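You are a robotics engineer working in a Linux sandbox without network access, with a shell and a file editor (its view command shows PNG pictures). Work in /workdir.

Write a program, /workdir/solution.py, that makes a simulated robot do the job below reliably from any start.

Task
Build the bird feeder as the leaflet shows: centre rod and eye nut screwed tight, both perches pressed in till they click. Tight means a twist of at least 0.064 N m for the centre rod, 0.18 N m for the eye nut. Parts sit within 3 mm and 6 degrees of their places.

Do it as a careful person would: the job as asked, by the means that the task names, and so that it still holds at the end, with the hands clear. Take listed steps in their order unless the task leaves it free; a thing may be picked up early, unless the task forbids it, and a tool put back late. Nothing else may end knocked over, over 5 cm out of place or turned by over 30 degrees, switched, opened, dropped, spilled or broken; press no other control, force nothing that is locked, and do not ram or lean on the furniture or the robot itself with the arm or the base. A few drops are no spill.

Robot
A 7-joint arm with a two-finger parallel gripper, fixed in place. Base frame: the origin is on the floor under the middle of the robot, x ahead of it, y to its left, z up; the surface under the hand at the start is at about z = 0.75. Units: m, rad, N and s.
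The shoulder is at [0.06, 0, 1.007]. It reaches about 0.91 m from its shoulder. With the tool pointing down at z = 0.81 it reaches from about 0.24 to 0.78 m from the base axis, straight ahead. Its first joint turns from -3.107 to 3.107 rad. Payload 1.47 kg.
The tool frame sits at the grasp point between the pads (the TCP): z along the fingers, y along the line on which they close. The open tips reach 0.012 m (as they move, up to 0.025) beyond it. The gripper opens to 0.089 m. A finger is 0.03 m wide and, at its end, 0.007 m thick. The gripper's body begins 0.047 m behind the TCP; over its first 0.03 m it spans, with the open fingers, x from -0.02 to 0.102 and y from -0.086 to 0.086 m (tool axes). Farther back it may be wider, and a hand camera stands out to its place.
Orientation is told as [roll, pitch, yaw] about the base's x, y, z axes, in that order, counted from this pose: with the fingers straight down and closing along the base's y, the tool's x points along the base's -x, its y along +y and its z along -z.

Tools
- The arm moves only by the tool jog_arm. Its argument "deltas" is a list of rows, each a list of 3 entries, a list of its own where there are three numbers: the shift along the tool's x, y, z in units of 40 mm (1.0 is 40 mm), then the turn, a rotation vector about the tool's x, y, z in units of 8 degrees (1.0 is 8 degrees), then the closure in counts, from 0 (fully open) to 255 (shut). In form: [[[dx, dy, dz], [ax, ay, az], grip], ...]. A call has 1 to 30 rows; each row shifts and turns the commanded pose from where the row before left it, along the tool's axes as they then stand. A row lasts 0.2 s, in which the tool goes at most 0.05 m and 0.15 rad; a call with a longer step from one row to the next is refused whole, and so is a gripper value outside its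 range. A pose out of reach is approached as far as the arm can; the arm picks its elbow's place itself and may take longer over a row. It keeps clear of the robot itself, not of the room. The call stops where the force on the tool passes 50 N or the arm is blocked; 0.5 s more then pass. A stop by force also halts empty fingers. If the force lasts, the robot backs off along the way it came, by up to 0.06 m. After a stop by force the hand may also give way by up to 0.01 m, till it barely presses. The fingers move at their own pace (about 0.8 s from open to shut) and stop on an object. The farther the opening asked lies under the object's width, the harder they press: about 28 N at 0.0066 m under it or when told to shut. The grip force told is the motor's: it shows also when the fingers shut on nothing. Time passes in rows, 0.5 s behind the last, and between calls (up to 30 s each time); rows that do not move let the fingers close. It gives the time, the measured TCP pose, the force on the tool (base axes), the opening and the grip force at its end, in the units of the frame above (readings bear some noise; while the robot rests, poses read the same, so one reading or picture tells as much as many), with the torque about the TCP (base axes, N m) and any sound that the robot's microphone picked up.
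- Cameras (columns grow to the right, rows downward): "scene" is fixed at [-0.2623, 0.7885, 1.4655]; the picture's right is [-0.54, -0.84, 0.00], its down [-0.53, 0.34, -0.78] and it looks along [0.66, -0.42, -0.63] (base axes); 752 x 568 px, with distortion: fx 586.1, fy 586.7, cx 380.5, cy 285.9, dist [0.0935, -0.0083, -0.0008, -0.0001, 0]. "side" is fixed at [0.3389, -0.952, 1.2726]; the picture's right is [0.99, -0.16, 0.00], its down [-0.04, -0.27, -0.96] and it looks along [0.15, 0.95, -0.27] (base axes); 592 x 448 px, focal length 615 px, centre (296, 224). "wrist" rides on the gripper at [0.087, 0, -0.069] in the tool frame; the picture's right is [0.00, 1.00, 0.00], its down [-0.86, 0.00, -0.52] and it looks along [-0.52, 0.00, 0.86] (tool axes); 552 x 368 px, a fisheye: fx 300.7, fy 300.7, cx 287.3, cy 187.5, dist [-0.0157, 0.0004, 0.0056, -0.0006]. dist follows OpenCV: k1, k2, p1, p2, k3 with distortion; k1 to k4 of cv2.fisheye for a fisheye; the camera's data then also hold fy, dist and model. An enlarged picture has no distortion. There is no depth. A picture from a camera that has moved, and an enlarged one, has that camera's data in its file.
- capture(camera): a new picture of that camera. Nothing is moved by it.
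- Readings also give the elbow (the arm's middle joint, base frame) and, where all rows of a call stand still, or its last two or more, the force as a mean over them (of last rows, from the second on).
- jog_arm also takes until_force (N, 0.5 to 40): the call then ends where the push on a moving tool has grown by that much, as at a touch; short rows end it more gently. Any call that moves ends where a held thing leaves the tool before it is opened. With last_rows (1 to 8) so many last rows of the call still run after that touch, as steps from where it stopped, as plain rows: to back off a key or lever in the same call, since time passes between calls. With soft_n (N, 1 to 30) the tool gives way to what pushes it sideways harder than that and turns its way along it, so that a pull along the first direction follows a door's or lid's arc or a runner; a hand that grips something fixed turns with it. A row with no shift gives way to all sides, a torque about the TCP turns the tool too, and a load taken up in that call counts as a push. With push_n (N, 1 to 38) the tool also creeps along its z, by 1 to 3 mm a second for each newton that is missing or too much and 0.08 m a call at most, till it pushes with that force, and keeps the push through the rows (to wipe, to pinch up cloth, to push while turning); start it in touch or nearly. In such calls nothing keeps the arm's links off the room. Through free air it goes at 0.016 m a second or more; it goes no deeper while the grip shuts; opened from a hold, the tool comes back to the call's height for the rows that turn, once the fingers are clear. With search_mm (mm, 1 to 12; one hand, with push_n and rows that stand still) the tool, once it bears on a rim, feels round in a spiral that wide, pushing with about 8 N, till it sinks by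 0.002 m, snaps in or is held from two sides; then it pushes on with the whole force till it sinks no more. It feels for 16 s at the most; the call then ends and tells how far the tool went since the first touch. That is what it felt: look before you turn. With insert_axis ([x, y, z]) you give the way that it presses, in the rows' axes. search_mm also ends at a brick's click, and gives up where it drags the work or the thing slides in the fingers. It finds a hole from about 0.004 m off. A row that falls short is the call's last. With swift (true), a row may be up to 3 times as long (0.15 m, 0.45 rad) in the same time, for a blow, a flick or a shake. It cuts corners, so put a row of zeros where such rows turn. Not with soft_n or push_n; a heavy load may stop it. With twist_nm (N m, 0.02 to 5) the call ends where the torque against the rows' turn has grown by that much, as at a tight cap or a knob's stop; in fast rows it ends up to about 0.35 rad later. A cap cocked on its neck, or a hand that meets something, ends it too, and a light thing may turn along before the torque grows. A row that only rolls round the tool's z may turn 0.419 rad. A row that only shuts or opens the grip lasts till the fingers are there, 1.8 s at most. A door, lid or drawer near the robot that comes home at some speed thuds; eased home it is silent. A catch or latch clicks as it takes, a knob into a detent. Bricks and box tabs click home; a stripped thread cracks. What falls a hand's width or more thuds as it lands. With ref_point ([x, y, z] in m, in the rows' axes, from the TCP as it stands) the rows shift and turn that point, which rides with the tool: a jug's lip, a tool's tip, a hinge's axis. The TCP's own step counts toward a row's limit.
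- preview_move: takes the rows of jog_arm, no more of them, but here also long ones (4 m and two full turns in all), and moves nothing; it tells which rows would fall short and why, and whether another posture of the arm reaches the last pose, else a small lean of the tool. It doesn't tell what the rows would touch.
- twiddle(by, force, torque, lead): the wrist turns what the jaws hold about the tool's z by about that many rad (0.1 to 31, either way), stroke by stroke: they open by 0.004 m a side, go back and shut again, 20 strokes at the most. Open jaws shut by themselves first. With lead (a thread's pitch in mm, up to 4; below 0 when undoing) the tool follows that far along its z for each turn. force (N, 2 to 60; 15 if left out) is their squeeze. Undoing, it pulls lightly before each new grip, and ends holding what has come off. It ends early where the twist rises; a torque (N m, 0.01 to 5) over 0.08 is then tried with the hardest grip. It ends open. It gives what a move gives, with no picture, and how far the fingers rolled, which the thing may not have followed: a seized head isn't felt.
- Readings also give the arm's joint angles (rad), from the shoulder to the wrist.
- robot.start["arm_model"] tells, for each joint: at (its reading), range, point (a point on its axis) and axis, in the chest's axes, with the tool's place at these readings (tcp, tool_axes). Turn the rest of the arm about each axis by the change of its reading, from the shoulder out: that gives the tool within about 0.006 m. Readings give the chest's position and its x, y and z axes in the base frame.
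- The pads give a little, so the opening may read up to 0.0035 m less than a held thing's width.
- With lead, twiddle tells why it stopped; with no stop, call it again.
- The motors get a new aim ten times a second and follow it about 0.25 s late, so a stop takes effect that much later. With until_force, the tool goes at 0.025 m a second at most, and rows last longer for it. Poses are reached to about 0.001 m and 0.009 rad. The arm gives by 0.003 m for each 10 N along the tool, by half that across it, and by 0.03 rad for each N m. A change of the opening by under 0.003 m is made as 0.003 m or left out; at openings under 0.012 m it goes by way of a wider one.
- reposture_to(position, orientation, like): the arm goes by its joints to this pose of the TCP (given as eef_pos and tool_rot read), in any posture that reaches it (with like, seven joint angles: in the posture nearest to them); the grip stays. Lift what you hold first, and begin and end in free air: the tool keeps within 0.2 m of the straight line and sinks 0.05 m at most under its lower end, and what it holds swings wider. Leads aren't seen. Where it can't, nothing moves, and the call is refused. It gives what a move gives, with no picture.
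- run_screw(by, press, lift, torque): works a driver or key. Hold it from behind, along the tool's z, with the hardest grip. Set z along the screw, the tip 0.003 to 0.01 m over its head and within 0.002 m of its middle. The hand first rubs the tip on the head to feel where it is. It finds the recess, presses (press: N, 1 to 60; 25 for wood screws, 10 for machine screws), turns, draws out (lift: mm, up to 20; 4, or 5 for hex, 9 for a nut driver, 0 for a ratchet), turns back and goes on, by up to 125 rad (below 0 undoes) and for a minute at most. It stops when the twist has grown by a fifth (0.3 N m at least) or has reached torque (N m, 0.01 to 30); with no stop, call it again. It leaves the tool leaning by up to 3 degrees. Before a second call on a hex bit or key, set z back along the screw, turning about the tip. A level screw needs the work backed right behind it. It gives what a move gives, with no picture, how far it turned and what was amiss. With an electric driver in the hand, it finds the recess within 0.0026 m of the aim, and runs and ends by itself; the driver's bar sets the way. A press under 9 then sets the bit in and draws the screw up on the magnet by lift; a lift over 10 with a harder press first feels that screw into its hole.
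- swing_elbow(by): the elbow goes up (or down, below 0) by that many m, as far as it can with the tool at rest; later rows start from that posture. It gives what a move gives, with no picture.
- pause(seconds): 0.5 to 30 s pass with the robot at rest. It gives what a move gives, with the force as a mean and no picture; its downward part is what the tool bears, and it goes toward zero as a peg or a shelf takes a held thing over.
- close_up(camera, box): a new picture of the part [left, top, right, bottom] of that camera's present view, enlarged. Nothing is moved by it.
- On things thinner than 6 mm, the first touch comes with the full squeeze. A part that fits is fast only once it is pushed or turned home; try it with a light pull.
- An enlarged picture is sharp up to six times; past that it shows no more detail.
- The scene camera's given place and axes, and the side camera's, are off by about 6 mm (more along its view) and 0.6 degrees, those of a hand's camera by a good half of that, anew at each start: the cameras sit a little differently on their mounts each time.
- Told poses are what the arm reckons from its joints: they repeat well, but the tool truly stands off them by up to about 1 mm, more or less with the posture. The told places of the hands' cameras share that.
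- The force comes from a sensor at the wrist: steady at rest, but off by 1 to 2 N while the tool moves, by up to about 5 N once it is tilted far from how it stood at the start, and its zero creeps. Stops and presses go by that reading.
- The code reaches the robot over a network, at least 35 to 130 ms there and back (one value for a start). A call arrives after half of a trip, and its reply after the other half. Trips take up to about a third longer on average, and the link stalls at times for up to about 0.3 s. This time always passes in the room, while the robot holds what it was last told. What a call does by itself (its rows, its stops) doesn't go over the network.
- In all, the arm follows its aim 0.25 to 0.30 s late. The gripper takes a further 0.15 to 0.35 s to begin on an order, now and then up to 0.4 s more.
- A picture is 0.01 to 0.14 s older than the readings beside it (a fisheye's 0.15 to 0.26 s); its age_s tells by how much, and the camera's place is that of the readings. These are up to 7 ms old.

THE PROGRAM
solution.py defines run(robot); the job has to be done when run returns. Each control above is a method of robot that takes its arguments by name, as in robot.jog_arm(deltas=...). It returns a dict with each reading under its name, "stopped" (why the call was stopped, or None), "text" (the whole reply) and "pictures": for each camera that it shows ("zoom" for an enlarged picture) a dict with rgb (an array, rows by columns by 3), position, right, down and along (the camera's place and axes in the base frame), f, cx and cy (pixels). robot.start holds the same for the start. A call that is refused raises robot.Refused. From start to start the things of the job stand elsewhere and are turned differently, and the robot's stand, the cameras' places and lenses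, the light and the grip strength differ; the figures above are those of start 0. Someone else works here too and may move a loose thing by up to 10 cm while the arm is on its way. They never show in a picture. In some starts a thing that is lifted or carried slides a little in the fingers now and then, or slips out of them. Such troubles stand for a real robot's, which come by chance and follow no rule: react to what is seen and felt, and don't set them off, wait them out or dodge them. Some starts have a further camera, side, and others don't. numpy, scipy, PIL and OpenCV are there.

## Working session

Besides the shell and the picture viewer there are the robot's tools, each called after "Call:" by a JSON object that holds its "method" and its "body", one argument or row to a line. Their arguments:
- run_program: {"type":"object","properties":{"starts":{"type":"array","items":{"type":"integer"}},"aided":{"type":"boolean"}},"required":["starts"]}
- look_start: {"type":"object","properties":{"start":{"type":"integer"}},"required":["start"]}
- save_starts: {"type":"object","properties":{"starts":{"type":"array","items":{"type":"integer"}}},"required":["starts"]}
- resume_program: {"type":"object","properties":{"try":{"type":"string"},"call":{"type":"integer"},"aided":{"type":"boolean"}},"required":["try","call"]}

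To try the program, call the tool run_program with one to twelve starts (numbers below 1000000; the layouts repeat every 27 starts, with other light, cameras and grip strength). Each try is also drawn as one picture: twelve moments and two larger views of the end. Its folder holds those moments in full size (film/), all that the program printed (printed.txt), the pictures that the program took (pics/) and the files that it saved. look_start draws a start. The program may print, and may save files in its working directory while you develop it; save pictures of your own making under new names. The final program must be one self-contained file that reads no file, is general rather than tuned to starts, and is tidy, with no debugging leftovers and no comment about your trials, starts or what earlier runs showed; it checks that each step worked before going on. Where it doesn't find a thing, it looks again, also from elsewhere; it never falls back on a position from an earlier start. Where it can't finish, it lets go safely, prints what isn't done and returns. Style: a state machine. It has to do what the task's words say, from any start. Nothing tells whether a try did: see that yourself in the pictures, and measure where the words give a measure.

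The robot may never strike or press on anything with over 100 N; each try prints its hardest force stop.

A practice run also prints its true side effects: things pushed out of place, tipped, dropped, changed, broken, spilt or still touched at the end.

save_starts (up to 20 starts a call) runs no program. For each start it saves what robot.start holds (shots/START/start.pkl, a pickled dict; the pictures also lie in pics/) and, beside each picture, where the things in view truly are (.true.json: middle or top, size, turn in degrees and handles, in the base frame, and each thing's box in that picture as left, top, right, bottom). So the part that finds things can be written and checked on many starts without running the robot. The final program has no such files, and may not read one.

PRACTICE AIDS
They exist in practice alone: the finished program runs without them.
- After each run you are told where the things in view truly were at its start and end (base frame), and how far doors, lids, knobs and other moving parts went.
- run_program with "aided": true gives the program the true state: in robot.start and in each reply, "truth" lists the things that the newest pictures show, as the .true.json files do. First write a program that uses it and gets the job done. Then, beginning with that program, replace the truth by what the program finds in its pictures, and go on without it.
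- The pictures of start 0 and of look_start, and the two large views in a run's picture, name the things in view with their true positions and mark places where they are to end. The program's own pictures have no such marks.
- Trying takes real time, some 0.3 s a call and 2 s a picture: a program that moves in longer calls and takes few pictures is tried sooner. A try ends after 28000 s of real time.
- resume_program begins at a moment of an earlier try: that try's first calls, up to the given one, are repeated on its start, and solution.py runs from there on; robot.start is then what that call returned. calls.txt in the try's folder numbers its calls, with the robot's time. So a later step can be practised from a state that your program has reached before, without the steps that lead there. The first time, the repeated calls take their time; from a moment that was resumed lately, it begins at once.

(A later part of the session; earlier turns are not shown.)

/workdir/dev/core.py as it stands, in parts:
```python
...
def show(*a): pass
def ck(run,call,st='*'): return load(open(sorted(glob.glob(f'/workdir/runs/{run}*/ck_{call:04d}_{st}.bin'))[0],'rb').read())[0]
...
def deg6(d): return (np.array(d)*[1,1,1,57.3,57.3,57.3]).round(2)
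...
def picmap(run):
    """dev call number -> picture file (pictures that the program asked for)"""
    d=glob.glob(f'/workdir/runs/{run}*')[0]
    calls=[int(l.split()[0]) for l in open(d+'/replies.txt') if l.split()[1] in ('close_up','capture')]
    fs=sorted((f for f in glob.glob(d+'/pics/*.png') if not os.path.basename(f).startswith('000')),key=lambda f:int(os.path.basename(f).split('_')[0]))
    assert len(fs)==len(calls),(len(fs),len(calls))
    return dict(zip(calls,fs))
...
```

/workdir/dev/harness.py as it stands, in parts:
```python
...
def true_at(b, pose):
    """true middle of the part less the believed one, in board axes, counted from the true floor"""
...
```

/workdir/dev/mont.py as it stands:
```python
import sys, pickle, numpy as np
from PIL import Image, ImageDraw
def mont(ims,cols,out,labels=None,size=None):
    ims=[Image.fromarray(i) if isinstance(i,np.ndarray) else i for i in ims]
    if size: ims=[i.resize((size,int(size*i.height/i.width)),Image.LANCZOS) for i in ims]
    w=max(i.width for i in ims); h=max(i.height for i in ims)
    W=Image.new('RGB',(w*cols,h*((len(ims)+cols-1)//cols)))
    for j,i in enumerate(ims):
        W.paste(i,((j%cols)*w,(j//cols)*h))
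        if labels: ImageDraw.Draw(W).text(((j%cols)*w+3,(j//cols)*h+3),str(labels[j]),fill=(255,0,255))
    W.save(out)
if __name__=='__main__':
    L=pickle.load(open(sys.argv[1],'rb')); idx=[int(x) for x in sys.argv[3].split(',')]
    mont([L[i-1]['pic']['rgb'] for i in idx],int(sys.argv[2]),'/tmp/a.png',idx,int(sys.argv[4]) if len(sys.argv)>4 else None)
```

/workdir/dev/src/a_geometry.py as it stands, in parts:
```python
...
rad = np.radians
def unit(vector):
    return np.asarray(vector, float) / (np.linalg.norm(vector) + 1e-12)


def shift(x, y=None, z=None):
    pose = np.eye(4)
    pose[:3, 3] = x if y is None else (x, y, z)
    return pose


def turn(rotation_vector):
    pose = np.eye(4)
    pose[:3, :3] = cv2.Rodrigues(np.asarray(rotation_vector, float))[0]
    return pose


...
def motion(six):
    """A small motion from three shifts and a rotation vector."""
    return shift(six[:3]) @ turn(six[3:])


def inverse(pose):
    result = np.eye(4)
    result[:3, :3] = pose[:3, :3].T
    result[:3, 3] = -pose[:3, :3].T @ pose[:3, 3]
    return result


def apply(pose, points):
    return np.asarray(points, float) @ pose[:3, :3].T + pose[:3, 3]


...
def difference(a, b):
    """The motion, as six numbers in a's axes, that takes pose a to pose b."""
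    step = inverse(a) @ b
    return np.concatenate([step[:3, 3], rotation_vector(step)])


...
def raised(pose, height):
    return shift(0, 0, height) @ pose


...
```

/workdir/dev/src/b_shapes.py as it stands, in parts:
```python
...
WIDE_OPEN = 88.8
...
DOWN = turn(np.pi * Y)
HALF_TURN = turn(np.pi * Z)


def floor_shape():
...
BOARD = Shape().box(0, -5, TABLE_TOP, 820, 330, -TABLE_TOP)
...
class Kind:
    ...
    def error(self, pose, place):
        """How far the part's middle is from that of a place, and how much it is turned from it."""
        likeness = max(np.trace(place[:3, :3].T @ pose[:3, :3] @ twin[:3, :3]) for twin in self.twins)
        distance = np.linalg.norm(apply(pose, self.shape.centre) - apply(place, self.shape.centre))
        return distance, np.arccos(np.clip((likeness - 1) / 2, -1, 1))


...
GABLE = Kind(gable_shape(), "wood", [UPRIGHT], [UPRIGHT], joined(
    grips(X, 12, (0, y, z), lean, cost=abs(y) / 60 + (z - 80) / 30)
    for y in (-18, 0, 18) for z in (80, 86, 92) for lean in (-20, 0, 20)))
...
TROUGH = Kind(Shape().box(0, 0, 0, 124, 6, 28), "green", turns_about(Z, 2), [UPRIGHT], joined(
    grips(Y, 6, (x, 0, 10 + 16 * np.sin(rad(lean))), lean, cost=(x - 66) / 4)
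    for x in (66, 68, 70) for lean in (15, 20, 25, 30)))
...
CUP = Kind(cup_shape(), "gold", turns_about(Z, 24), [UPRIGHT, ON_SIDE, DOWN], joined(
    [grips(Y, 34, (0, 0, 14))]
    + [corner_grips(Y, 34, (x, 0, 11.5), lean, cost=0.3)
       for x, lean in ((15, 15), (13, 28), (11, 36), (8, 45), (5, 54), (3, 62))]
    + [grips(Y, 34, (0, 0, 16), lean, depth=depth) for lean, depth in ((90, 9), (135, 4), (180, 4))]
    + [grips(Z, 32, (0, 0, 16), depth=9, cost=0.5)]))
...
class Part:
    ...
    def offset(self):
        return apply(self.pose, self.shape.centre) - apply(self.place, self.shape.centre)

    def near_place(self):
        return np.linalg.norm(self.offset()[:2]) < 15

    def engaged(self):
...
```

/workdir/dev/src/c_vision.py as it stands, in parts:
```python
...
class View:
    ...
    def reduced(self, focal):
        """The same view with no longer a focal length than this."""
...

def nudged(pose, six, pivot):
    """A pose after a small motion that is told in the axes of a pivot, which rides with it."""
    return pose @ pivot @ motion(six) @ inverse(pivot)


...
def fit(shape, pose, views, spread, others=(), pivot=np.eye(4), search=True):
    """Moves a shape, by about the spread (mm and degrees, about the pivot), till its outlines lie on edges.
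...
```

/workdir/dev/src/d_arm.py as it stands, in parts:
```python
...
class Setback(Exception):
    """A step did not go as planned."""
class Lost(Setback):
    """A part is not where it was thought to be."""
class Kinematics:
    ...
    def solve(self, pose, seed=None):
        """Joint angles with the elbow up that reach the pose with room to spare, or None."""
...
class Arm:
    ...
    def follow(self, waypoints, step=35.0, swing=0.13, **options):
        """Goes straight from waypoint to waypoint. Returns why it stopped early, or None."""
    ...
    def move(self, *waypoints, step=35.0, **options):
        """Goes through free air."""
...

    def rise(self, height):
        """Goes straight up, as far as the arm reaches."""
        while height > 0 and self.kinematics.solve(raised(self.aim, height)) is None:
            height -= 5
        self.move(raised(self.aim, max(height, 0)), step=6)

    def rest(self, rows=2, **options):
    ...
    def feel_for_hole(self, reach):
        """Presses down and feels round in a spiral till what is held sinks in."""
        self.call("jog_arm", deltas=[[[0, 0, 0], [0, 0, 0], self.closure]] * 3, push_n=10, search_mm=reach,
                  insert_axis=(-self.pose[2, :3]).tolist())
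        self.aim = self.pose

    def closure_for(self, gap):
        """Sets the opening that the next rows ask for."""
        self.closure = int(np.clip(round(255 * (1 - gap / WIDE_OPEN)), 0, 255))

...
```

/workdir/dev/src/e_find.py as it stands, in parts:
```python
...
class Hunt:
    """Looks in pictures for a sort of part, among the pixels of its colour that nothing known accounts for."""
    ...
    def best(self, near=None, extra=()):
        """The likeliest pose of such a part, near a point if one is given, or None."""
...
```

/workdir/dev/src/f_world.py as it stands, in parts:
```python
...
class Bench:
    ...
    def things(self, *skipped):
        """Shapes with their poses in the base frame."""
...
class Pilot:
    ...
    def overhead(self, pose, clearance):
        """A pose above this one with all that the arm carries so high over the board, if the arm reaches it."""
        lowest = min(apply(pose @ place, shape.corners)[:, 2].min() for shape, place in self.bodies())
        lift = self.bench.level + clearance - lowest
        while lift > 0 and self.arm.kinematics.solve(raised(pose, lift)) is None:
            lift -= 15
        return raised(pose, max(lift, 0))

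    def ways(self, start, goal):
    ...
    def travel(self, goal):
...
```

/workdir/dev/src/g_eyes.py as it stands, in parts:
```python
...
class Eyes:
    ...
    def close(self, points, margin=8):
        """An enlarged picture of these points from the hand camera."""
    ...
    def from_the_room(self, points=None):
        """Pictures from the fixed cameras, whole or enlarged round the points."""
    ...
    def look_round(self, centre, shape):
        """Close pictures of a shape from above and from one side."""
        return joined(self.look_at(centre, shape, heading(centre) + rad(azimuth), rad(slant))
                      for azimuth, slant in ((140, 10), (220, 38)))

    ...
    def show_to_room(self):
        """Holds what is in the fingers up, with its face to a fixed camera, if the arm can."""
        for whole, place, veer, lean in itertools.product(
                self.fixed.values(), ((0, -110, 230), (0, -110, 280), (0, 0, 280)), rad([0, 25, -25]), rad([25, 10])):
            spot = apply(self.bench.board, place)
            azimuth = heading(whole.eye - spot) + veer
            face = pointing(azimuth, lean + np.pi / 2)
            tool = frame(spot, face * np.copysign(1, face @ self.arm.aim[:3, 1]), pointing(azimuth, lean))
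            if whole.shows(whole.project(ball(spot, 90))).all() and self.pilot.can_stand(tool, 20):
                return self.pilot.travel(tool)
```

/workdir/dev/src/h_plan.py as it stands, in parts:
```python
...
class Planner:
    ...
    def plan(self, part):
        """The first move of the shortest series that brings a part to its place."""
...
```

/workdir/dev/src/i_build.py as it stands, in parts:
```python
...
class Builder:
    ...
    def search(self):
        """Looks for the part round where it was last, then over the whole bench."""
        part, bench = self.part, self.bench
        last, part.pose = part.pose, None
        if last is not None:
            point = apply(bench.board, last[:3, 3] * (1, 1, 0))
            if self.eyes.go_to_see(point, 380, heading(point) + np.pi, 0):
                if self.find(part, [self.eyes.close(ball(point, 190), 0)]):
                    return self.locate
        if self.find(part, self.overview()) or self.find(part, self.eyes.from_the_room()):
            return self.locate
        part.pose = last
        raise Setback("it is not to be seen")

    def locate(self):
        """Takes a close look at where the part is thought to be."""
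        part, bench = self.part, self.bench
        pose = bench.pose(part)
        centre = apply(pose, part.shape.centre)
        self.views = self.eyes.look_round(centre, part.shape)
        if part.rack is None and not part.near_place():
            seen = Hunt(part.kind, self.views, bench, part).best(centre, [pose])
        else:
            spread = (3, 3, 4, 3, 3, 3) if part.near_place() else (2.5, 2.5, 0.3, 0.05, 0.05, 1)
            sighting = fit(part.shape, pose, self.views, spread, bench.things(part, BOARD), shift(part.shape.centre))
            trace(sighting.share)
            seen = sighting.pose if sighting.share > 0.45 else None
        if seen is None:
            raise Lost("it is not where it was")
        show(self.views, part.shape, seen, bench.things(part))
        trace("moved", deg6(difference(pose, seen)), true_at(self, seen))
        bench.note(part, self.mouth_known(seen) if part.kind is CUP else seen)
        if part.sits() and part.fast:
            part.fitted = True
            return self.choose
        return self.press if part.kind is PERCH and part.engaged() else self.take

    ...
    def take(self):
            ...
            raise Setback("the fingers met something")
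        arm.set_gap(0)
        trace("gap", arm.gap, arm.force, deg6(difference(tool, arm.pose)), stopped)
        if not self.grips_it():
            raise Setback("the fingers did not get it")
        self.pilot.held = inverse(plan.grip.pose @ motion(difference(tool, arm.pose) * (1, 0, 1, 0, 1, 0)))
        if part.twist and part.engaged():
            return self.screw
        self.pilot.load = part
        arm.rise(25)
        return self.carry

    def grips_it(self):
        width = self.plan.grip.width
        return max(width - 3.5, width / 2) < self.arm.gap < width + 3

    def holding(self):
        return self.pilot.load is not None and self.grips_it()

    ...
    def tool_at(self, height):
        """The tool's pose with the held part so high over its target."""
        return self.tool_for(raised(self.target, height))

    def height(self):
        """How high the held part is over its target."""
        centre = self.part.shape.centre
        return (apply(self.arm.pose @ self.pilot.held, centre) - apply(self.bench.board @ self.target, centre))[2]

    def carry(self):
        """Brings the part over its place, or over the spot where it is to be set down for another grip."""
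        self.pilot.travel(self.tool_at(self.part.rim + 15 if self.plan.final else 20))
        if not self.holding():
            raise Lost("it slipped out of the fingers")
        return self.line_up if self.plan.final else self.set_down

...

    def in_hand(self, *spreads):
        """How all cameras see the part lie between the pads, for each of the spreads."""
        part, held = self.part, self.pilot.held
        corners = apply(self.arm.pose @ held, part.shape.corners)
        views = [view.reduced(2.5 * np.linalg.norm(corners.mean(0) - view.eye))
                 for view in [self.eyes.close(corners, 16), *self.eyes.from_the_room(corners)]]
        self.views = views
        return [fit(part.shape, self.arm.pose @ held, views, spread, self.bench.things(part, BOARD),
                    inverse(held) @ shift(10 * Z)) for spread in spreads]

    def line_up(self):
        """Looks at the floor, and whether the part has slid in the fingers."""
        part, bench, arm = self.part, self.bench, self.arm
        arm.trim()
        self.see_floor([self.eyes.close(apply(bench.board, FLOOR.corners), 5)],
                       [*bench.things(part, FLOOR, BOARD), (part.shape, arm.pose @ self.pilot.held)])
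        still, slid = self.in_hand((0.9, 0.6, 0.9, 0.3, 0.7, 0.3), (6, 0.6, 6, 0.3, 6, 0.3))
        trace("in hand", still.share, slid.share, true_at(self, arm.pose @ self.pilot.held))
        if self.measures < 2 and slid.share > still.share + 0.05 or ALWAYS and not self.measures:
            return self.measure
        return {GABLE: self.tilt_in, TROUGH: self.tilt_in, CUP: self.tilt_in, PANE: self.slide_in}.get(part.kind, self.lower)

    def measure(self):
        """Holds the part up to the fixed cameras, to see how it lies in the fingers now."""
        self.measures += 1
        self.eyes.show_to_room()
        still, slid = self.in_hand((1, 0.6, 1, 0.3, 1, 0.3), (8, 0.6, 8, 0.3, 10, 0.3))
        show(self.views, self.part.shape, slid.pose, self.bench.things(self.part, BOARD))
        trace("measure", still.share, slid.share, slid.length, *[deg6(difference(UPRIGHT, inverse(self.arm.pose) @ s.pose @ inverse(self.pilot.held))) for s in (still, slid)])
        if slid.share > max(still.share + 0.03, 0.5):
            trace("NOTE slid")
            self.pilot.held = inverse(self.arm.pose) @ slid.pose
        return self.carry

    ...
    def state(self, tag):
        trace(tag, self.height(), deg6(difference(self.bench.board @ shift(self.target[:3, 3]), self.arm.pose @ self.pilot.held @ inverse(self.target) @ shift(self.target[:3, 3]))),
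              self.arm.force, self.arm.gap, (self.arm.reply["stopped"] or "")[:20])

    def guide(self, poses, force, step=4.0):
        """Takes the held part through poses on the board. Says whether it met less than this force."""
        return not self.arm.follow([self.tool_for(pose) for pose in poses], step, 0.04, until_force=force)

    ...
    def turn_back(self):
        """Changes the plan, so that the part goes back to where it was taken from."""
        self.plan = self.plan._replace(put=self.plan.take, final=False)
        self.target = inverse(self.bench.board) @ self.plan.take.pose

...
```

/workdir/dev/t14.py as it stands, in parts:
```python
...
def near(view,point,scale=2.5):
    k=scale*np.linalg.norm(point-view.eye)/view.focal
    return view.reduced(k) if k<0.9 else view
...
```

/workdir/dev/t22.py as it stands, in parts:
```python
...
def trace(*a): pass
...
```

```bash
cd /workdir/dev; sed -n 290,545p src/i_build.py; cat harness.py mk.py core.py
```

```text
        part, target = self.part, self.target
        half, tilt, inside = {GABLE: ((6, 30), (8, 3.5), (2.6, 3.5)),
                              TROUGH: ((62, 3), (2, 12), (3.5, 2.2)),
                              CUP: ((17, 0), (8, 0), (3.2, 0))}[part.kind]
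        inside = np.multiply(inside, (1, 1.35, 0.7)[self.misses % 3])
        hand = apply(inverse(self.bench.board), self.tool_for(target)[:3, 3])
        sides = np.where(np.abs(target[:2, 3]) > 1, np.sign(target[:2, 3]), np.copysign(1, hand[:2])) * np.sign(half)
        corner = target[:3, 3] + np.append(sides * half, part.rim)
        lean = np.cross(Z, np.append(sides * rad(tilt), 0))

        def pose(inward, depth, share):
            return shift(-np.append(sides * inward, depth)) @ about(corner, share * lean) @ raised(target, part.rim)

        self.guide([pose(inside, -6, 1)], 6, step=8)
        for stage, force in (((inside, 2, 1), 6), ((-1.3, 2.8, 1), 10), ((-1, 3.8, 0), 10)):
            self.guide([pose(*stage)], force)
            self.state("stage")
        for force in (6, 12):
            if 1.5 < self.height() < part.rim - 2.5 or force == 6:
                self.guide([raised(target, 2), raised(target, -0.5)], force)
                self.state("down")
        if self.height() > part.rim - 4:
            raise Setback("it does not go in")
        return self.release

    def slide_in(self):
        """Hooks one end of a pane into its groove, then the other, each from the low side of the gable's slope."""
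        target = self.target
        side = np.sign(target[1, 3])
        end = np.copysign(1, apply(inverse(self.bench.board), self.tool_for(target)[:3, 3])[0])
        higher = (0, 1, -1)[self.misses % 3]

        def pose(along, first, second):
            first, second = (np.array([x * 53.5, side * out, GROOVE_LIP - target[2, 3] + up + higher])
                             for x, (out, up) in ((end, first), (-end, second)))
            tilt = turn(np.cross(end * X, unit(first - second)))
            foot = target[:3, 3]
            return shift(foot + first + end * along * X) @ tilt @ shift(-foot - end * 53.5 * X) @ target

        for stage in ((-1.5, (3, 5), (3, 13)), (-1.5, (3, 0.6), (3, 8.6)), (-1.5, (-1, 0.6), (-1, 8.6)),
                      (-1.5, (-0.8, -3), (-0.8, 5)), (1.4, (0, -3), (3, 5)), (1.4, (0, -3.5), (3, 0.6)),
                      (1.4, (0, -3.5), (-1, 0.6)), (1.2, (0, -5), (-0.8, -4)), (0, (0, -9), (0, -9))):
            if not self.guide([pose(*stage)], 4):
                self.state(str(stage))
                raise Setback("it does not go in")
        self.guide([raised(target, -1)], 5)
        self.state("down")
        if self.height() > 9:
            raise Setback("it does not go in")
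        return self.release

    def lower(self):
        """Lowers a part straight, and feels for the way where it meets a rim."""
        part, arm = self.part, self.arm
        for twist in rad([0, 0.5, -1, 1.5, -2]):
            arm.follow([raised(arm.aim, -self.height() - 1.5)], step=4, until_force=5)
            self.state("down")
            if self.height() < 3:
                return self.centre_grip if part.twist else self.release
            if self.height() > part.rim + 3:
                break
            arm.follow([about(apply(arm.aim @ self.pilot.held, (0, 0, 0)), twist * Z) @ arm.aim])
            arm.feel_for_hole(3)
            self.state("felt")
        raise Setback("it does not go in")

    def centre_grip(self):
        """Takes a new grip on a part that stands on its thread, if it has slid off the axis of the hand."""
        arm = self.arm
        tool = arm.aim @ self.pilot.held @ self.plan.grip.pose
        self.bench.note(self.part, arm.pose @ self.pilot.held)
        self.pilot.load = None
        if np.dot(apart(arm.aim, tool), (1, 40)) > 2:
            arm.set_gap(self.plan.take.opening)
            arm.move(tool, step=3)
            arm.set_gap(0)
            self.pilot.held = inverse(self.plan.grip.pose)
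        return self.screw

    def twist_on(self, angle, **options):
        """Turns the held part on its thread. Says whether the twist stopped it."""
        arm = self.arm
        stopped = arm.follow([arm.aim @ shift(0, 0, share * angle / (2 * np.pi)) @ turn(Z * share * angle)
                              for share in (0.5, 1)], swing=0.2, **options)
        self.bench.note(self.part, arm.pose @ self.pilot.held)
        return stopped

    def grip_anew(self):
        """Lets go, takes the wrist half a turn back, and grips again at the height that the thread has reached."""
        arm = self.arm
        arm.set_gap(20 if self.part.kind is ROD else 44)
        self.slack = arm.twist
        back = raised(arm.aim, max(-self.height() - self.part.release - 1, 0))
        arm.move(*[back @ turn(-Z * np.pi * share) for share in (0.5, 1)], swing=0.4)
        arm.set_gap(0)
        if not self.grips_it():
            raise Setback("the fingers did not get it")

    def screw(self):
        """Turns the part by half turns, with a new grip after each, till it resists."""
        while self.strokes < 36:
            self.strokes += 1
            if self.arm.joints[6] > 1.0:
                self.grip_anew()
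            stopped = self.twist_on(min(1.5 - self.arm.joints[6], np.pi), twist_nm=0.04 + 0.35 * self.part.twist)
            if stopped or self.strokes < 3: self.state(f"stroke {self.strokes} {self.arm.joints[6]} {self.arm.reply['moment']}")
            if stopped:
                return self.tighten
        self.strokes = 0
        raise Setback("it does not come tight")

    def tighten(self):
        """Turns on in small steps till the twist is well over what is asked."""
        part, arm = self.part, self.arm
        log = []
        for step in range(30):
            if arm.joints[6] > 2.4:
                self.grip_anew()
            self.twist_on(0.1)
            first = self.slack - arm.twist
            arm.rest(1)
            lasting = self.slack - arm.twist
            log.append((round(first * 100), round(lasting * 100)))
            if lasting > 1.25 * part.twist + 0.01 or first > 2 * part.twist + 0.01:
                trace("twist", self.slack, log)
                part.fast = True
                part.place = shift(part.place[:3, 3]) @ turn(Z * heading(part.pose[:3, 0]))
                return self.release
            if step > 1 and first < 0.035 + 0.1 * part.twist:
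                break
        trace("NOTE not tight yet", self.slack, log)
        return self.screw

    def let_go(self, opening):
        self.arm.set_gap(opening)
        self.pilot.load = None
        self.arm.rise(30)

    def release(self):
        part = self.part
        part.pose = raised(part.place, part.release * (part.kind is PERCH))
        self.let_go(self.plan.put.opening)
        return self.press if part.kind is PERCH else self.check

    def press(self):
        """Presses a perch into its clips with the tips of the shut fingers, harder each time, till it clicks."""
        part, arm = self.part, self.arm
        tool = self.planner.press(part)
        arm.closure_for(0)
        self.pilot.travel(raised(tool, 18))
        arm.trim()
        for force in (12, 20, 28, 35, 40):
            if not arm.follow([raised(tool, 8), raised(tool, -3 - 0.6 * force)][force > 12:], step=1.5, until_force=force):
                raise Setback("it is not in its clips")
            height = (arm.pose - tool)[2, 3]
            trace("press", force, height, deg6(difference(tool, arm.pose)), arm.force, arm.snapped)
            if height < 1.6 and (arm.snapped or force == 40):
                arm.snapped, part.fast, part.pose = False, True, part.place
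                arm.rise(30)
                arm.closure_for(WIDE_OPEN)
                return self.check
        raise Setback("it does not click")

    def check(self):
        """Looks, from more sides if need be, whether the part sits in its place."""
        part, bench, self.views = self.part, self.bench, []
        centre = apply(bench.board @ part.place, part.shape.centre)
        inward = heading(bench.board[:3, :3] @ -part.place[:3, 3]) if part.place[:2, 3].any() else heading(centre)
        pivot = shift(part.shape.centre)
        for veer, slant in rad([(-40, 45), (40, 45), (0, 10), (100, 35)]):
            views = self.eyes.look_at(centre, part.shape, inward + veer, slant, 30)
            if views and not self.views:
                views += self.eyes.from_the_room(apply(bench.board @ part.place, part.shape.corners))
            self.views += views
            seen = fit(part.shape, bench.board @ part.place, self.views, (1, 1, 5, 3, 3, 1), bench.things(part, FLOOR), pivot)
            bench.note(part, seen.pose)
            trace("check", len(self.views), seen.share, seen.length, deg6(difference(part.place @ pivot, part.pose @ pivot)), true_at(self, bench.board @ part.place))
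            if seen.share > 0.55 and seen.length > 30 and part.sits():
                show(self.views, part.shape, seen.pose, bench.things(part, FLOOR))
                if part.kind is CUP:
                    bench.note(part, self.mouth_known(seen.pose))
                part.fitted = part.sits()
                break
        if not part.fitted:
            raise Setback("it does not sit in its place")
        part.pose = part.place
        return self.choose

    # ---- trouble, and the end ----

    def recover(self):
        """Gets the hand clear after a setback, and picks the step to go on with."""
        arm, pilot, part = self.arm, self.pilot, self.part
        if self.holding():
            self.misses += 1
            arm.rise(np.clip(part.rim + 15 - self.height(), 5, 160))
            if part.rack is None and self.misses % 3 == 0:
                self.turn_back()
                return self.carry
            return self.measure
        if pilot.load is not None:
            self.bench.note(part, arm.pose @ pilot.held)
            self.trouble = Lost(self.trouble)
        self.let_go(max(arm.gap, self.plan.take.opening if self.plan else WIDE_OPEN))
        if part is None:
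            return self.find_board
        return self.search if part.pose is None or isinstance(self.trouble, Lost) else self.locate

    def turn_back(self):
        """Changes the plan, so that the part goes back to where it was taken from."""
        self.plan = self.plan._replace(put=self.plan.take, final=False)
        self.target = inverse(self.bench.board) @ self.plan.take.pose

    def give_up(self):
        """Puts back what is in the fingers, and lets go."""
        trace("GIVE UP")
        if self.holding():
            with contextlib.suppress(Setback):
                self.arm.rise(40)
                self.turn_back()
                self.carry()
            with contextlib.suppress(Setback):
                self.arm.follow([raised(self.arm.aim, -self.height() - 8)], step=3, until_force=3)
        with contextlib.suppress(Setback):
            self.let_go(max(self.arm.gap, self.plan.take.opening if self.plan else WIDE_OPEN))
        print(f"Stopped at the {self.part.name if self.part else 'feeder floor'}: {self.trouble}.")
        return self.report

    def inspect(self):
        """Has a last look at the feeder from above, and goes back to a part that has left its place."""
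        bench, views = self.bench, []
        for azimuth in rad([60, 120]):
            if self.eyes.go_to_see(apply(bench.board, 50 * Z), 380, heading(bench.board[:3, 0]) + azimuth, rad(25)):
                views.append(self.eyes.close(apply(bench.board, ball(50 * Z, 150)), 0))
        self.see_floor(views, bench.things(FLOOR, BOARD))
        for part in bench.parts:
            seen = fit(part.shape, bench.pose(part), views, (1, 1, 1, 1, 1, 1), bench.things(part, FLOOR))
            trace("inspect", part.name, seen.share, seen.length)
            if seen.length > 40 and seen.share < 0.3 and not part.doubted:
                part.fitted, part.doubted = False, True
        return self.report if all(part.fitted for part in bench.parts) else self.choose

    def report(self):
        missing = [part.name for part in self.bench.parts if not part.fitted]
        print(f"Not done: {', '.join(missing)}." if missing else "The bird feeder is built.")


def run(robot):
    builder = Builder(robot)
    builder.work(builder.find_board)


# ---------------- development harness ----------------
import base64, io, pickle, zlib, os, traceback
np.set_printoptions(suppress=True, linewidth=200, precision=2)
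DEV = {"calls": 0, "n": 0, "robot": None, "log": None, "b": None}
def deg6(d): return (np.array(d) * [1, 1, 1, 57.3, 57.3, 57.3]).round(2)
def trace(*a):
    f = lambda x: f"{x:.2f}" if isinstance(x, (float, np.floating)) else x
    if DEV["log"] is None: DEV["log"] = open("trace.txt", "w")
    print("   ", *map(f, a), file=DEV["log"], flush=True)
def show(views, shape, pose, others=()):
    for v in views:
        im = v.rgb.copy()
        for u in Probes(shape, pose, v, others, 2).pixels: cv2.circle(im, tuple(int(round(a * 8)) for a in u), 7, (0, 255, 255), -1, cv2.LINE_AA, 3)
        DEV["n"] += 1; cv2.imwrite(f"show_{DEV['calls']:04d}_{DEV['n']:03d}.jpg", im[..., ::-1])
ALWAYS = False
def true_at(b, pose):
    """true middle of the part less the believed one, in board axes, counted from the true floor"""
    if "truth" not in DEV: return ""
    c = apply(pose, b.part.shape.centre)
    word = {"first gable wall": "gable", "second gable wall": "gable", "first trough board": "trough", "second trough board": "trough"}.get(b.part.name, b.part.name.split()[-1])
    ts = [t for t in DEV["truth"] if word in t["name"]]; fl = [t for t in DEV["truth"] if "floor" in t["name"]]
    if not ts or not fl: return "no truth"
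    t = min(ts, key=lambda t: np.linalg.norm(np.array(t["centre"]) * 1000 - c))
    off = np.array(fl[0]["centre"]) * 1000 - apply(b.bench.board, (0, 0, 16))
    return f"TRUE {((np.array(t['centre']) * 1000 - off - c) @ b.bench.board[:3, :3]).round(1)} tilt {t.get('tilt')}/{np.degrees(angle_between(pose[:3, 2], Z)):.0f}"
class Proxy:
    def __init__(s, robot): s._r = robot; s.start = robot.start; s.Refused = robot.Refused
    def __getattr__(s, name):
        def call(**k):
            DEV["calls"] += 1
            r = getattr(s._r, name)(**k)
            if "truth" in r and "pictures" in r and r["pictures"]: DEV["truth"] = r["truth"] + [t for t in DEV.get("truth", []) if not any(u["name"] == t["name"] for u in r["truth"])]
            with open("replies.txt", "a") as f: print(DEV["calls"], name, {a: b for a, b in k.items() if a != "deltas"}, len(k.get("deltas", [])), r["text"][:1500].replace("\n", " | "), file=f)
            return r
        return call
def _named():
    g = globals(); d = {}
    for n, v in list(g.items()):
        if isinstance(v, (Kind, Shape)): d[n] = v
        if isinstance(v, Kind): d[n + ".shape"] = v.shape
    d["robot"] = DEV["robot"]; return d
class P(pickle.Pickler):
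    def persistent_id(s, o):
        if isinstance(o, type) and o.__name__ in globals() and globals()[o.__name__] is o: return "class:" + o.__name__
        return s.ids.get(id(o))
class U(pickle.Unpickler):
    def persistent_load(s, k): return globals()[k[6:]] if k.startswith("class:") else _named()[k]
View.__getstate__ = lambda s: {k: v for k, v in s.__dict__.items() if k not in ("smooth", "tones")}
def _set(s, d):
    s.__dict__.update(d); s.smooth = cv2.GaussianBlur(s.rgb.astype(np.float32), (0, 0), 0.8); s.tones = np.log(s.smooth + 25)
View.__setstate__ = _set
def dump(o):
    f = io.BytesIO(); p = P(f); p.ids = {id(v): k for k, v in _named().items()}; p.dump(o); return zlib.compress(f.getvalue(), 1)
def load(data): return U(io.BytesIO(zlib.decompress(data))).load()
def on_state(b, state):
    name = state.__name__; part = b.part.name if b.part else ""
    trace(f"[{DEV['calls']}] t={b.arm.reply['clock']:.0f} {name} {part}")
    b.truth = DEV.get("truth")
    open(f"ck_{DEV['calls']:04d}_{name}.bin", "wb").write(dump((b, name, DEV["calls"])))
    if STOP and eval(STOP): raise SystemExit
def run(robot):
    DEV["robot"] = Proxy(robot)
    if RESUME:
        b, name, DEV["calls"] = load(base64.b64decode(RESUME)); state = getattr(b, START or name)
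        for part, fresh in zip(b.bench.parts, kit()): part.rim, part.release = fresh.rim, fresh.release
        if "patch" in globals(): patch(b)
    else:
        b = Builder(DEV["robot"]); state = b.find_board
    try:
        b.work(state)
    except SystemExit: pass
    except Exception: trace(traceback.format_exc()[-1200:]); print("CRASH")
    trace("end", b.arm.reply["clock"])
#!/usr/bin/env python
"""mk.py [--resume run:call[:state]] [--stop expr] [--start state] [extra.py ...] -> dev solution.py"""
import argparse,glob,base64,py_compile
ap=argparse.ArgumentParser(); ap.add_argument('--resume'); ap.add_argument('--stop',default=''); ap.add_argument('--start',default=''); ap.add_argument('extra',nargs='*'); a=ap.parse_args()
s=''.join(open(f).read() for f in sorted(glob.glob('/workdir/dev/src/*.py')))+open('/workdir/dev/harness.py').read()+''.join(open(f).read() for f in a.extra)
r=''
if a.resume:
    run,call,*st=a.resume.split(':'); f=sorted(glob.glob(f'/workdir/runs/{run}*/ck_{int(call):04d}_{st[0] if st else "*"}.bin')); print(f); r=base64.b64encode(open(f[0],'rb').read()).decode()
open('/workdir/solution.py','w').write(s+f'\nSTOP={a.stop!r}\nSTART={a.start!r}\nRESUME={r!r}\n'); py_compile.compile('/workdir/solution.py',doraise=True)
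import glob,os
_d=os.path.dirname(os.path.abspath(__file__))
for _f in sorted(glob.glob(_d+'/src/*.py')):
    exec(compile(open(_f).read(),_f,'exec'))
exec(open(_d+'/harness.py').read())
def trace(*a): print('   ',*a)
def show(*a): pass
def ck(run,call,st='*'): return load(open(sorted(glob.glob(f'/workdir/runs/{run}*/ck_{call:04d}_{st}.bin'))[0],'rb').read())[0]
import pickle,json,time,sys
from mont import mont
np.set_printoptions(suppress=True,linewidth=160,precision=2)
def draw(view,items,others=(),k=1,im=None,col=(0,255,255)):
    im=cv2.resize(view.rgb,None,fx=k,fy=k,interpolation=cv2.INTER_CUBIC) if im is None else im
    for sh,T in items:
        pr=Probes(sh,T,view,others,2)
        for u in pr.pixels: cv2.circle(im,tuple(int(round(((a+0.5)*k-0.5)*8)) for a in u),7,col,-1,cv2.LINE_AA,3)
    return im
def truth(i):
    T={}
    for f in glob.glob(f'/workdir/shots/{i%27}/pics/*.true.json'):
        for x in json.load(open(f))['things']: T[(x['name'],tuple(x['centre']))]=x
    return list(T.values())
def trueboard(i):
    t=truth(i); rod=[x for x in t if 'rod' in x['name']][0]; pe=[x for x in t if 'perch' in x['name']][0]
    B=turn(Z*rad(pe['yaw'])); B[:3,3]=np.array(rod['centre'])*1000-B[:3,:3]@[-175,-105,0]; B[2,3]=762; return B
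def startof(i): return pickle.load(open(f'/workdir/shots/{i}/start.pkl','rb'))
def deg6(d): return (np.array(d)*[1,1,1,57.3,57.3,57.3]).round(2)
def pfit(fn,p,obs,psig=2.0,its=4,tsig=(3,3,3,.025,.025,.025)):
    """obs: list of (views, pose)"""
    from scipy.optimize import least_squares
    p=np.array(p,float); Ts=[o[1] for o in obs]; n=len(p)
    for it in range(its):
        data=[]; sh=fn(p); shs=[fn(p+0.01*e) for e in np.eye(n)]
        for k,(o,T) in enumerate(zip(obs,Ts)):
          for v in o[0]:
            pr=Probes(sh,T,v,(),14); of,w=pr.nearest([6,4,2,2,2,2,2,2][it]); eye=apply(inverse(T),v.eye); lines=sh.outline(eye)
            d=lines[:,1]-lines[:,0]; t=np.clip(((pr.points[:,None]-lines[:,0])*d).sum(2)/((d*d).sum(1)+1e-12),0,1)
            idx=np.linalg.norm(lines[:,0]+t[...,None]*d-pr.points[:,None],axis=2).argmin(1); t=t[np.arange(len(idx)),idx][:,None]
            pts=lambda L_:L_[idx,0]*(1-t)+L_[idx,1]*t
            Jp=np.array([((v.project(apply(T,pts(s.outline(eye))))-pr.pixels)*pr.across).sum(1)/0.01 for s in shs]).T
            data.append((k,of,w,pr.slopes,Jp))
        def res(x):
            return np.concatenate([np.sqrt(w)*(o-J@x[n+6*k:n+6+6*k]-Jp@x[:n]) for (k,o,w,J,Jp) in data]+[x[:n]/psig,x[n:]/np.tile(tsig,len(obs))])
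        x=least_squares(res,np.zeros(n+6*len(obs)),loss='cauchy',f_scale=[2,1.5,.7,.7,.7,.7,.7,.7][it]).x
        p=p+x[:n]; Ts=[T@motion(x[n+6*k:n+6+6*k]) for k,T in enumerate(Ts)]
    print(fn.__name__,p.round(2),np.median(abs(res(x))).round(2))
    return p,Ts
def picmap(run):
    """dev call number -> picture file (pictures that the program asked for)"""
    d=glob.glob(f'/workdir/runs/{run}*')[0]
    calls=[int(l.split()[0]) for l in open(d+'/replies.txt') if l.split()[1] in ('close_up','capture')]
    fs=sorted((f for f in glob.glob(d+'/pics/*.png') if not os.path.basename(f).startswith('000')),key=lambda f:int(os.path.basename(f).split('_')[0]))
    assert len(fs)==len(calls),(len(fs),len(calls))
    return dict(zip(calls,fs))
def pic(f):
    p=json.load(open(f[:-4]+'.json')); p['rgb']=cv2.imread(f)[...,::-1].copy(); return p
```

```bash
cd /workdir/dev; cp -r src old/src_022; python - <<'EOF'
import re
f='src/i_build.py'; s=open(f).read()
def rep(a,b,cnt=1):
    global s
    assert s.count(a)>=1,a
    s=s.replace(a,b) if cnt==0 else s.replace(a,b,cnt)
rep('''        self.pilot.load = part
        arm.rise(25)
        return self.carry

    def grips_it(self):
        width = self.plan.grip.width
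        return max(width - 3.5, width / 2) < self.arm.gap < width + 3
''','''        self.pilot.load, arm.snapped = part, False
        return self.lift

    def lift(self):
        """Lifts the part a little, and sets it down again for a new grip if it has slid far."""
        self.arm.rise(25)
        if not self.holding():
            raise Lost("it slipped out of the fingers")
        slide = self.slide_seen()
        if np.linalg.norm(slide[:3]) > 10 and self.tries < 6:
            trace("NOTE put back")
            self.allow_for(slide)
            self.turn_back()
            return self.set_down
        return self.carry

    def grips_it(self):
        width = self.plan.grip.width
        return max(width - 3.5, 0.8) < self.arm.gap < width + 3
''')
rep('''        self.pilot.travel(self.tool_at(self.part.rim + 15 if self.plan.final else 20))
        if not self.holding():
            raise Lost("it slipped out of the fingers")
''','''        goal = self.tool_at(self.part.rim + 15 if self.plan.final else 20)
        self.pilot.travel(self.arm.over(goal, 20))
        if not self.holding():
            raise Lost("it slipped out of the fingers")
        if self.arm.follow([goal], step=5, until_force=5):
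            raise Setback("it meets something on its way down")
''')
a=s.index('    def in_hand(self'); b=s.index('    def line_up(self)')
s=s[:a]+'''    def slide_seen(self):
        """How all cameras see the part to have slid along the pads and turned on them, as a motion at the pads."""
        part, held, tool = self.part, self.pilot.held, self.arm.pose
        corners = apply(tool @ held, part.shape.corners)
        corners = np.concatenate([corners, corners - 15 * Z])
        self.views = [view.reduced(2.5 * np.linalg.norm(corners.mean(0) - view.eye))
                      for view in [self.eyes.close(corners, 16), *self.eyes.from_the_room(corners)]]
        down, others = unit(tool[2, :3] * (-1, 0, -1)), self.bench.things(part, BOARD)
        pads = inverse(held) @ PADS
        still = fit(part.shape, tool @ held, self.views, (1, 0.6, 1, 0.3, 0.7, 0.3), others, pads)
        slid = [fit(part.shape, tool @ shift(sunk * down) @ held, self.views, (7, 0.6, 7, 0.3, 8, 0.3), others, pads)
                for sunk in (0, 11, 22)]
        gains = [(support(seen) - support(still)) / (still.length + 1) for seen in slid]
        seen = slid[np.argmax(gains)]
        slide = difference(tool @ PADS, seen.pose @ pads) * (1, 0, 1, 0, 1, 0)
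        trace("in hand", still.share, seen.share, still.length, np.array(gains), deg6(slide), true_at(self, tool @ held))
        if max(gains) > 0.03: show(self.views, part.shape, seen.pose, others)
        return slide * (seen.share > 0.45 and max(gains) > 0.03)

    def allow_for(self, slide):
        """Takes over so much of a slide as is more than the cameras' doubt."""
        slide = slide * np.repeat([np.linalg.norm(slide[:3]) > 2.5, abs(slide[4]) > rad(1.2)], 3)
        self.pilot.held = PADS @ motion(slide) @ inverse(PADS) @ self.pilot.held

'''+s[b:]
a=s.index('        still, slid = self.in_hand((0.9'); b=s.index('        return {GABLE: self.tilt_in')
s=s[:a]+'''        slide = self.slide_seen()
        if self.measures < 2 and np.linalg.norm(slide * (1, 1, 1, 0, 100, 0)) > 2.5:
            return self.measure
'''+s[b:]
a=s.index('        still, slid = self.in_hand((1, 0.6'); b=s.index('        return self.carry\n\n    # ---- putting it in')
s=s[:a]+'''        self.allow_for(self.slide_seen())
'''+s[b:]
rep('''        half, tilt, inside = {GABLE: ((6, 30), (8, 3.5), (2.6, 3.5)),
                              TROUGH: ((62, 3), (2, 12), (3.5, 2.2)),
                              CUP: ((17, 0), (8, 0), (3.2, 0))}[part.kind]
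''','''        across = (1, 0) if self.misses % 2 == 0 else (0.8, 0.6)
        half, tilt, inside = {GABLE: ((6, 30), (8, 3.5), (2.6, 3.5)),
                              TROUGH: ((62, 3), (2, 12), (3.5, 2.2)),
                              CUP: np.outer((17, 8, 3.2), across)}[part.kind]
''')
rep('''        for force in (6, 12):
            if 1.5 < self.height() < part.rim - 2.5 or force == 6:
                self.guide([raised(target, 2), raised(target, -0.5)], force)
                self.state("down")
''','''        self.guide([raised(target, 2), raised(target, -0.5)], 6)
        self.state("down")
        if part.rim - 4 < self.height() < part.rim + 2 and part.kind is not TROUGH:
            self.arm.feel_for_hole(3)
            self.state("felt")
        if 1.5 < self.height() < part.rim - 2.5:
            self.arm.follow([raised(self.arm.aim, -self.height() - 2)], step=4, until_force=12)
            self.state("down")
''')
rep('''        last, part.pose = part.pose, None
        if last is not None:
''','''        last, part.pose = part.pose, None
        self.arm.closure_for(WIDE_OPEN)
        if last is not None:
            for pose in (part.place, part.rack):
                if pose is not None and np.linalg.norm((pose - last)[:2, 3]) < 40 and self.seen_at(pose) is not None:
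                    part.pose = pose
                    return self.locate
''')
a=s.index('    def locate(self)'); b=s.index('        if seen is None:\n            raise Lost("it is not where')
s=s[:a]+'''    def seen_at(self, pose):
        """The part's pose, if a close look shows it at about this pose in its rack or its place; else None."""
        part, bench = self.part, self.bench
        self.views = self.eyes.look_round(apply(bench.board @ pose, part.shape.centre), part.shape)
        spread = (3, 3, 4, 3, 3, 3) if part.near(pose, part.place) else (2.5, 2.5, 0.3, 0.05, 0.05, 1)
        seen = fit(part.shape, bench.board @ pose, self.views, spread, bench.things(part, BOARD),
                   shift(part.shape.centre))
        trace("seen at", seen.share)
        return seen.pose if seen.share > 0.45 else None

    def locate(self):
        """Takes a close look at where the part is thought to be."""
        part, bench = self.part, self.bench
        pose = bench.pose(part)
        if part.near(part.pose, part.place) or part.near(part.pose, part.rack):
            seen = self.seen_at(part.pose)
        else:
            centre = apply(pose, part.shape.centre)
            self.views = self.eyes.look_round(centre, part.shape)
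            seen = Hunt(part.kind, self.views, bench, part).best(centre, [pose])
'''+s[b:]
open(f,'w').write(s)

f='src/b_shapes.py'; s=open(f).read()
rep('''    def near_place(self):
        return np.linalg.norm(self.offset()[:2]) < 15
''','''    def near(self, pose, seat):
        """Whether a pose is about that of a seat, which is the part's place or its rack."""
        return seat is not None and np.less(self.kind.error(pose, seat), (20, rad(12))).all()
''')
rep('''HALF_TURN = turn(np.pi * Z)
''','''HALF_TURN = turn(np.pi * Z)
PADS = shift(10 * Z)
''')
open(f,'w').write(s)

f='src/c_vision.py'; s=open(f).read()
rep('''def nudged(pose''','''def support(sighting):
    """By how much of its outline a sighting has found more edges than chance would give."""
    return (sighting.share - 0.35) * sighting.length


def nudged(pose''')
open(f,'w').write(s)

f='src/d_arm.py'; s=open(f).read()
rep('''    def rise(self, height):
        """Goes straight up, as far as the arm reaches."""
        while height > 0 and self.kinematics.solve(raised(self.aim, height)) is None:
            height -= 5
        self.move(raised(self.aim, max(height, 0)), step=6)
''','''    def over(self, pose, height):
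        """The pose so high over this one, or as high as the arm reaches."""
        while height > 0 and self.kinematics.solve(raised(pose, height)) is None:
            height -= 5 if height < 40 else 15
        return raised(pose, max(height, 0))

    def rise(self, height):
        self.move(self.over(self.aim, height), step=6)
''')
open(f,'w').write(s)

f='src/f_world.py'; s=open(f).read()
rep('''        lift = self.bench.level + clearance - lowest
        while lift > 0 and self.arm.kinematics.solve(raised(pose, lift)) is None:
            lift -= 15
        return raised(pose, max(lift, 0))
''','''        return self.arm.over(pose, self.bench.level + clearance - lowest)
''')
open(f,'w').write(s)
f='src/g_eyes.py'; s=open(f).read()
rep('((0, -110, 230), (0, -110, 280), (0, 0, 280))','((0, -60, 230), (0, -60, 280), (0, 0, 280))')
open(f,'w').write(s)
EOF
grep -n "near_place\|in_hand" src/*; cat sb.py; cat rp.py sh.py; ls /workdir/runs
```

```text
import re,sys,glob
for d in sorted(sum([glob.glob(f'/workdir/runs/{r}*') for r in sys.argv[1:]],[])):
    head=''; out=[]; last=None
    for l in open(d+'/trace.txt'):
        m=re.match(r'\s+\[(\d+)\] t=(\d+) (\w+) (.*)',l)
        if m: head=f'{m.group(1)} {m.group(3)} {m.group(4)}'
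        elif re.search('SETBACK|GIVE UP|thud|crack|Error|NOTE',l):
            if (l,head.split()[1:])!=last: out.append(head+': '+l.strip()[:90])
            last=(l,head.split()[1:])
    print(d.split('/')[-1],l.strip(),*out,sep='\n   ')
"""rp.py run first last : compact replies"""
import sys,glob,re
d=glob.glob(f'/workdir/runs/{sys.argv[1]}*')[0]; a,b=int(sys.argv[2]),int(sys.argv[3])
for l in open(d+'/replies.txt'):
    n=int(l.split()[0])
    if a<=n<=b and ('close_up' not in l[:20] and 'capture' not in l[:20]):
        g=lambda k:(re.search(k+r': (\[.*?\]|[^|]*)',l) or [0,''])[1].strip()
        st=re.search(r'(stopped[^|]*|heard[^|]*)',l)
        print(n,l.split(' clock')[0].split(' ',1)[1][:50].replace('jog_arm ',''),'t',g('clock'),g('eef_pos'),'F',g('mean force') or g('wrist_force'),'M',g('moment'),'gap',g('finger_gap'),st[1][:60] if st else '')
"""sh.py run first last [size] [cols] -> /tmp/a.png montage of show_ pictures"""
import sys,glob
from PIL import Image
from mont import mont
fs=[f for r in sys.argv[1].split(',') for f in sorted(glob.glob(f'/workdir/runs/{r}*/show_*.jpg')) if int(sys.argv[2])<=int(f.split('show_')[1][:4])<=int(sys.argv[3])]
size=int(sys.argv[4]) if len(sys.argv)>4 else 400
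mont([Image.open(f) for f in fs],int(sys.argv[5]) if len(sys.argv)>5 else 4,'/tmp/a.png',[f.split('show_')[1][:4] for f in fs],size); print(len(fs))
020_start10
020_start11
020_start12
020_start13
020_start14
020_start15
020_start2
020_start4
020_start6
020_start7
020_start8
020_start9
021_start10
021_start12
021_start13
021_start2
021_start4
021_start7
021_start8
021_start9
022_start15
022_start19
022_start24
022_start4
022_start7
022_start9
```

```bash
cd /workdir/dev; python - <<'EOF'
f='src/b_shapes.py'; s=open(f).read()
a='''        return seat is not None and np.less(self.kind.error(pose, seat), (20, rad(12))).all()
'''
assert a in s
s=s.replace(a,'''        return seat is not None and np.less(self.kind.error(pose, seat), (20, np.inf if self.twist else rad(12))).all()
''')
open(f,'w').write(s)
EOF
./mk.py; cat > /tmp/t.py <<'EOF'
import sys; sys.path.insert(0,'/workdir/dev')
from core import *
import glob
print(sorted(glob.glob('/workdir/runs/022_start7/ck_00*'))[:14])
b=ck('022_start7',int(sorted(glob.glob('/workdir/runs/022_start7/ck_*_line_up.bin'))[0].split('ck_')[1][:4]),'line_up')
print(b.part.name,b.part.near(b.part.pose,b.part.rack),b.part.near(b.part.pose,b.part.place))
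pm=picmap('022_start7'); ks=sorted(pm); print(ks[:60])
EOF
python /tmp/t.py; rm -rf /workdir/runs/020_* /workdir/runs/021_*
```

```text
['/workdir/runs/022_start7/ck_0000_calibrate.bin', '/workdir/runs/022_start7/ck_0000_find_board.bin', '/workdir/runs/022_start7/ck_0017_touch_floor.bin', '/workdir/runs/022_start7/ck_0022_survey.bin', '/workdir/runs/022_start7/ck_0045_choose.bin', '/workdir/runs/022_start7/ck_0045_locate.bin', '/workdir/runs/022_start7/ck_0054_take.bin', '/workdir/runs/022_start7/ck_0060_carry.bin', '/workdir/runs/022_start7/ck_0064_line_up.bin', '/workdir/runs/022_start7/ck_0069_measure.bin', '/workdir/runs/022_start7/ck_0075_carry.bin', '/workdir/runs/022_start7/ck_0078_line_up.bin', '/workdir/runs/022_start7/ck_0083_lower.bin', '/workdir/runs/022_start7/ck_0084_recover.bin']
centre rod True False
[3, 6, 9, 14, 17, 27, 30, 35, 41, 42, 43, 44, 45, 51, 54, 57, 66, 67, 68, 69, 73, 74, 75, 80, 81, 82, 83, 90, 91, 92, 97, 98, 99, 100, 110, 115, 118, 123, 126, 129, 134, 137, 143, 148, 154, 157, 161, 164, 167, 173, 176, 180, 183, 186, 189, 194, 197, 200, 203, 206]
```

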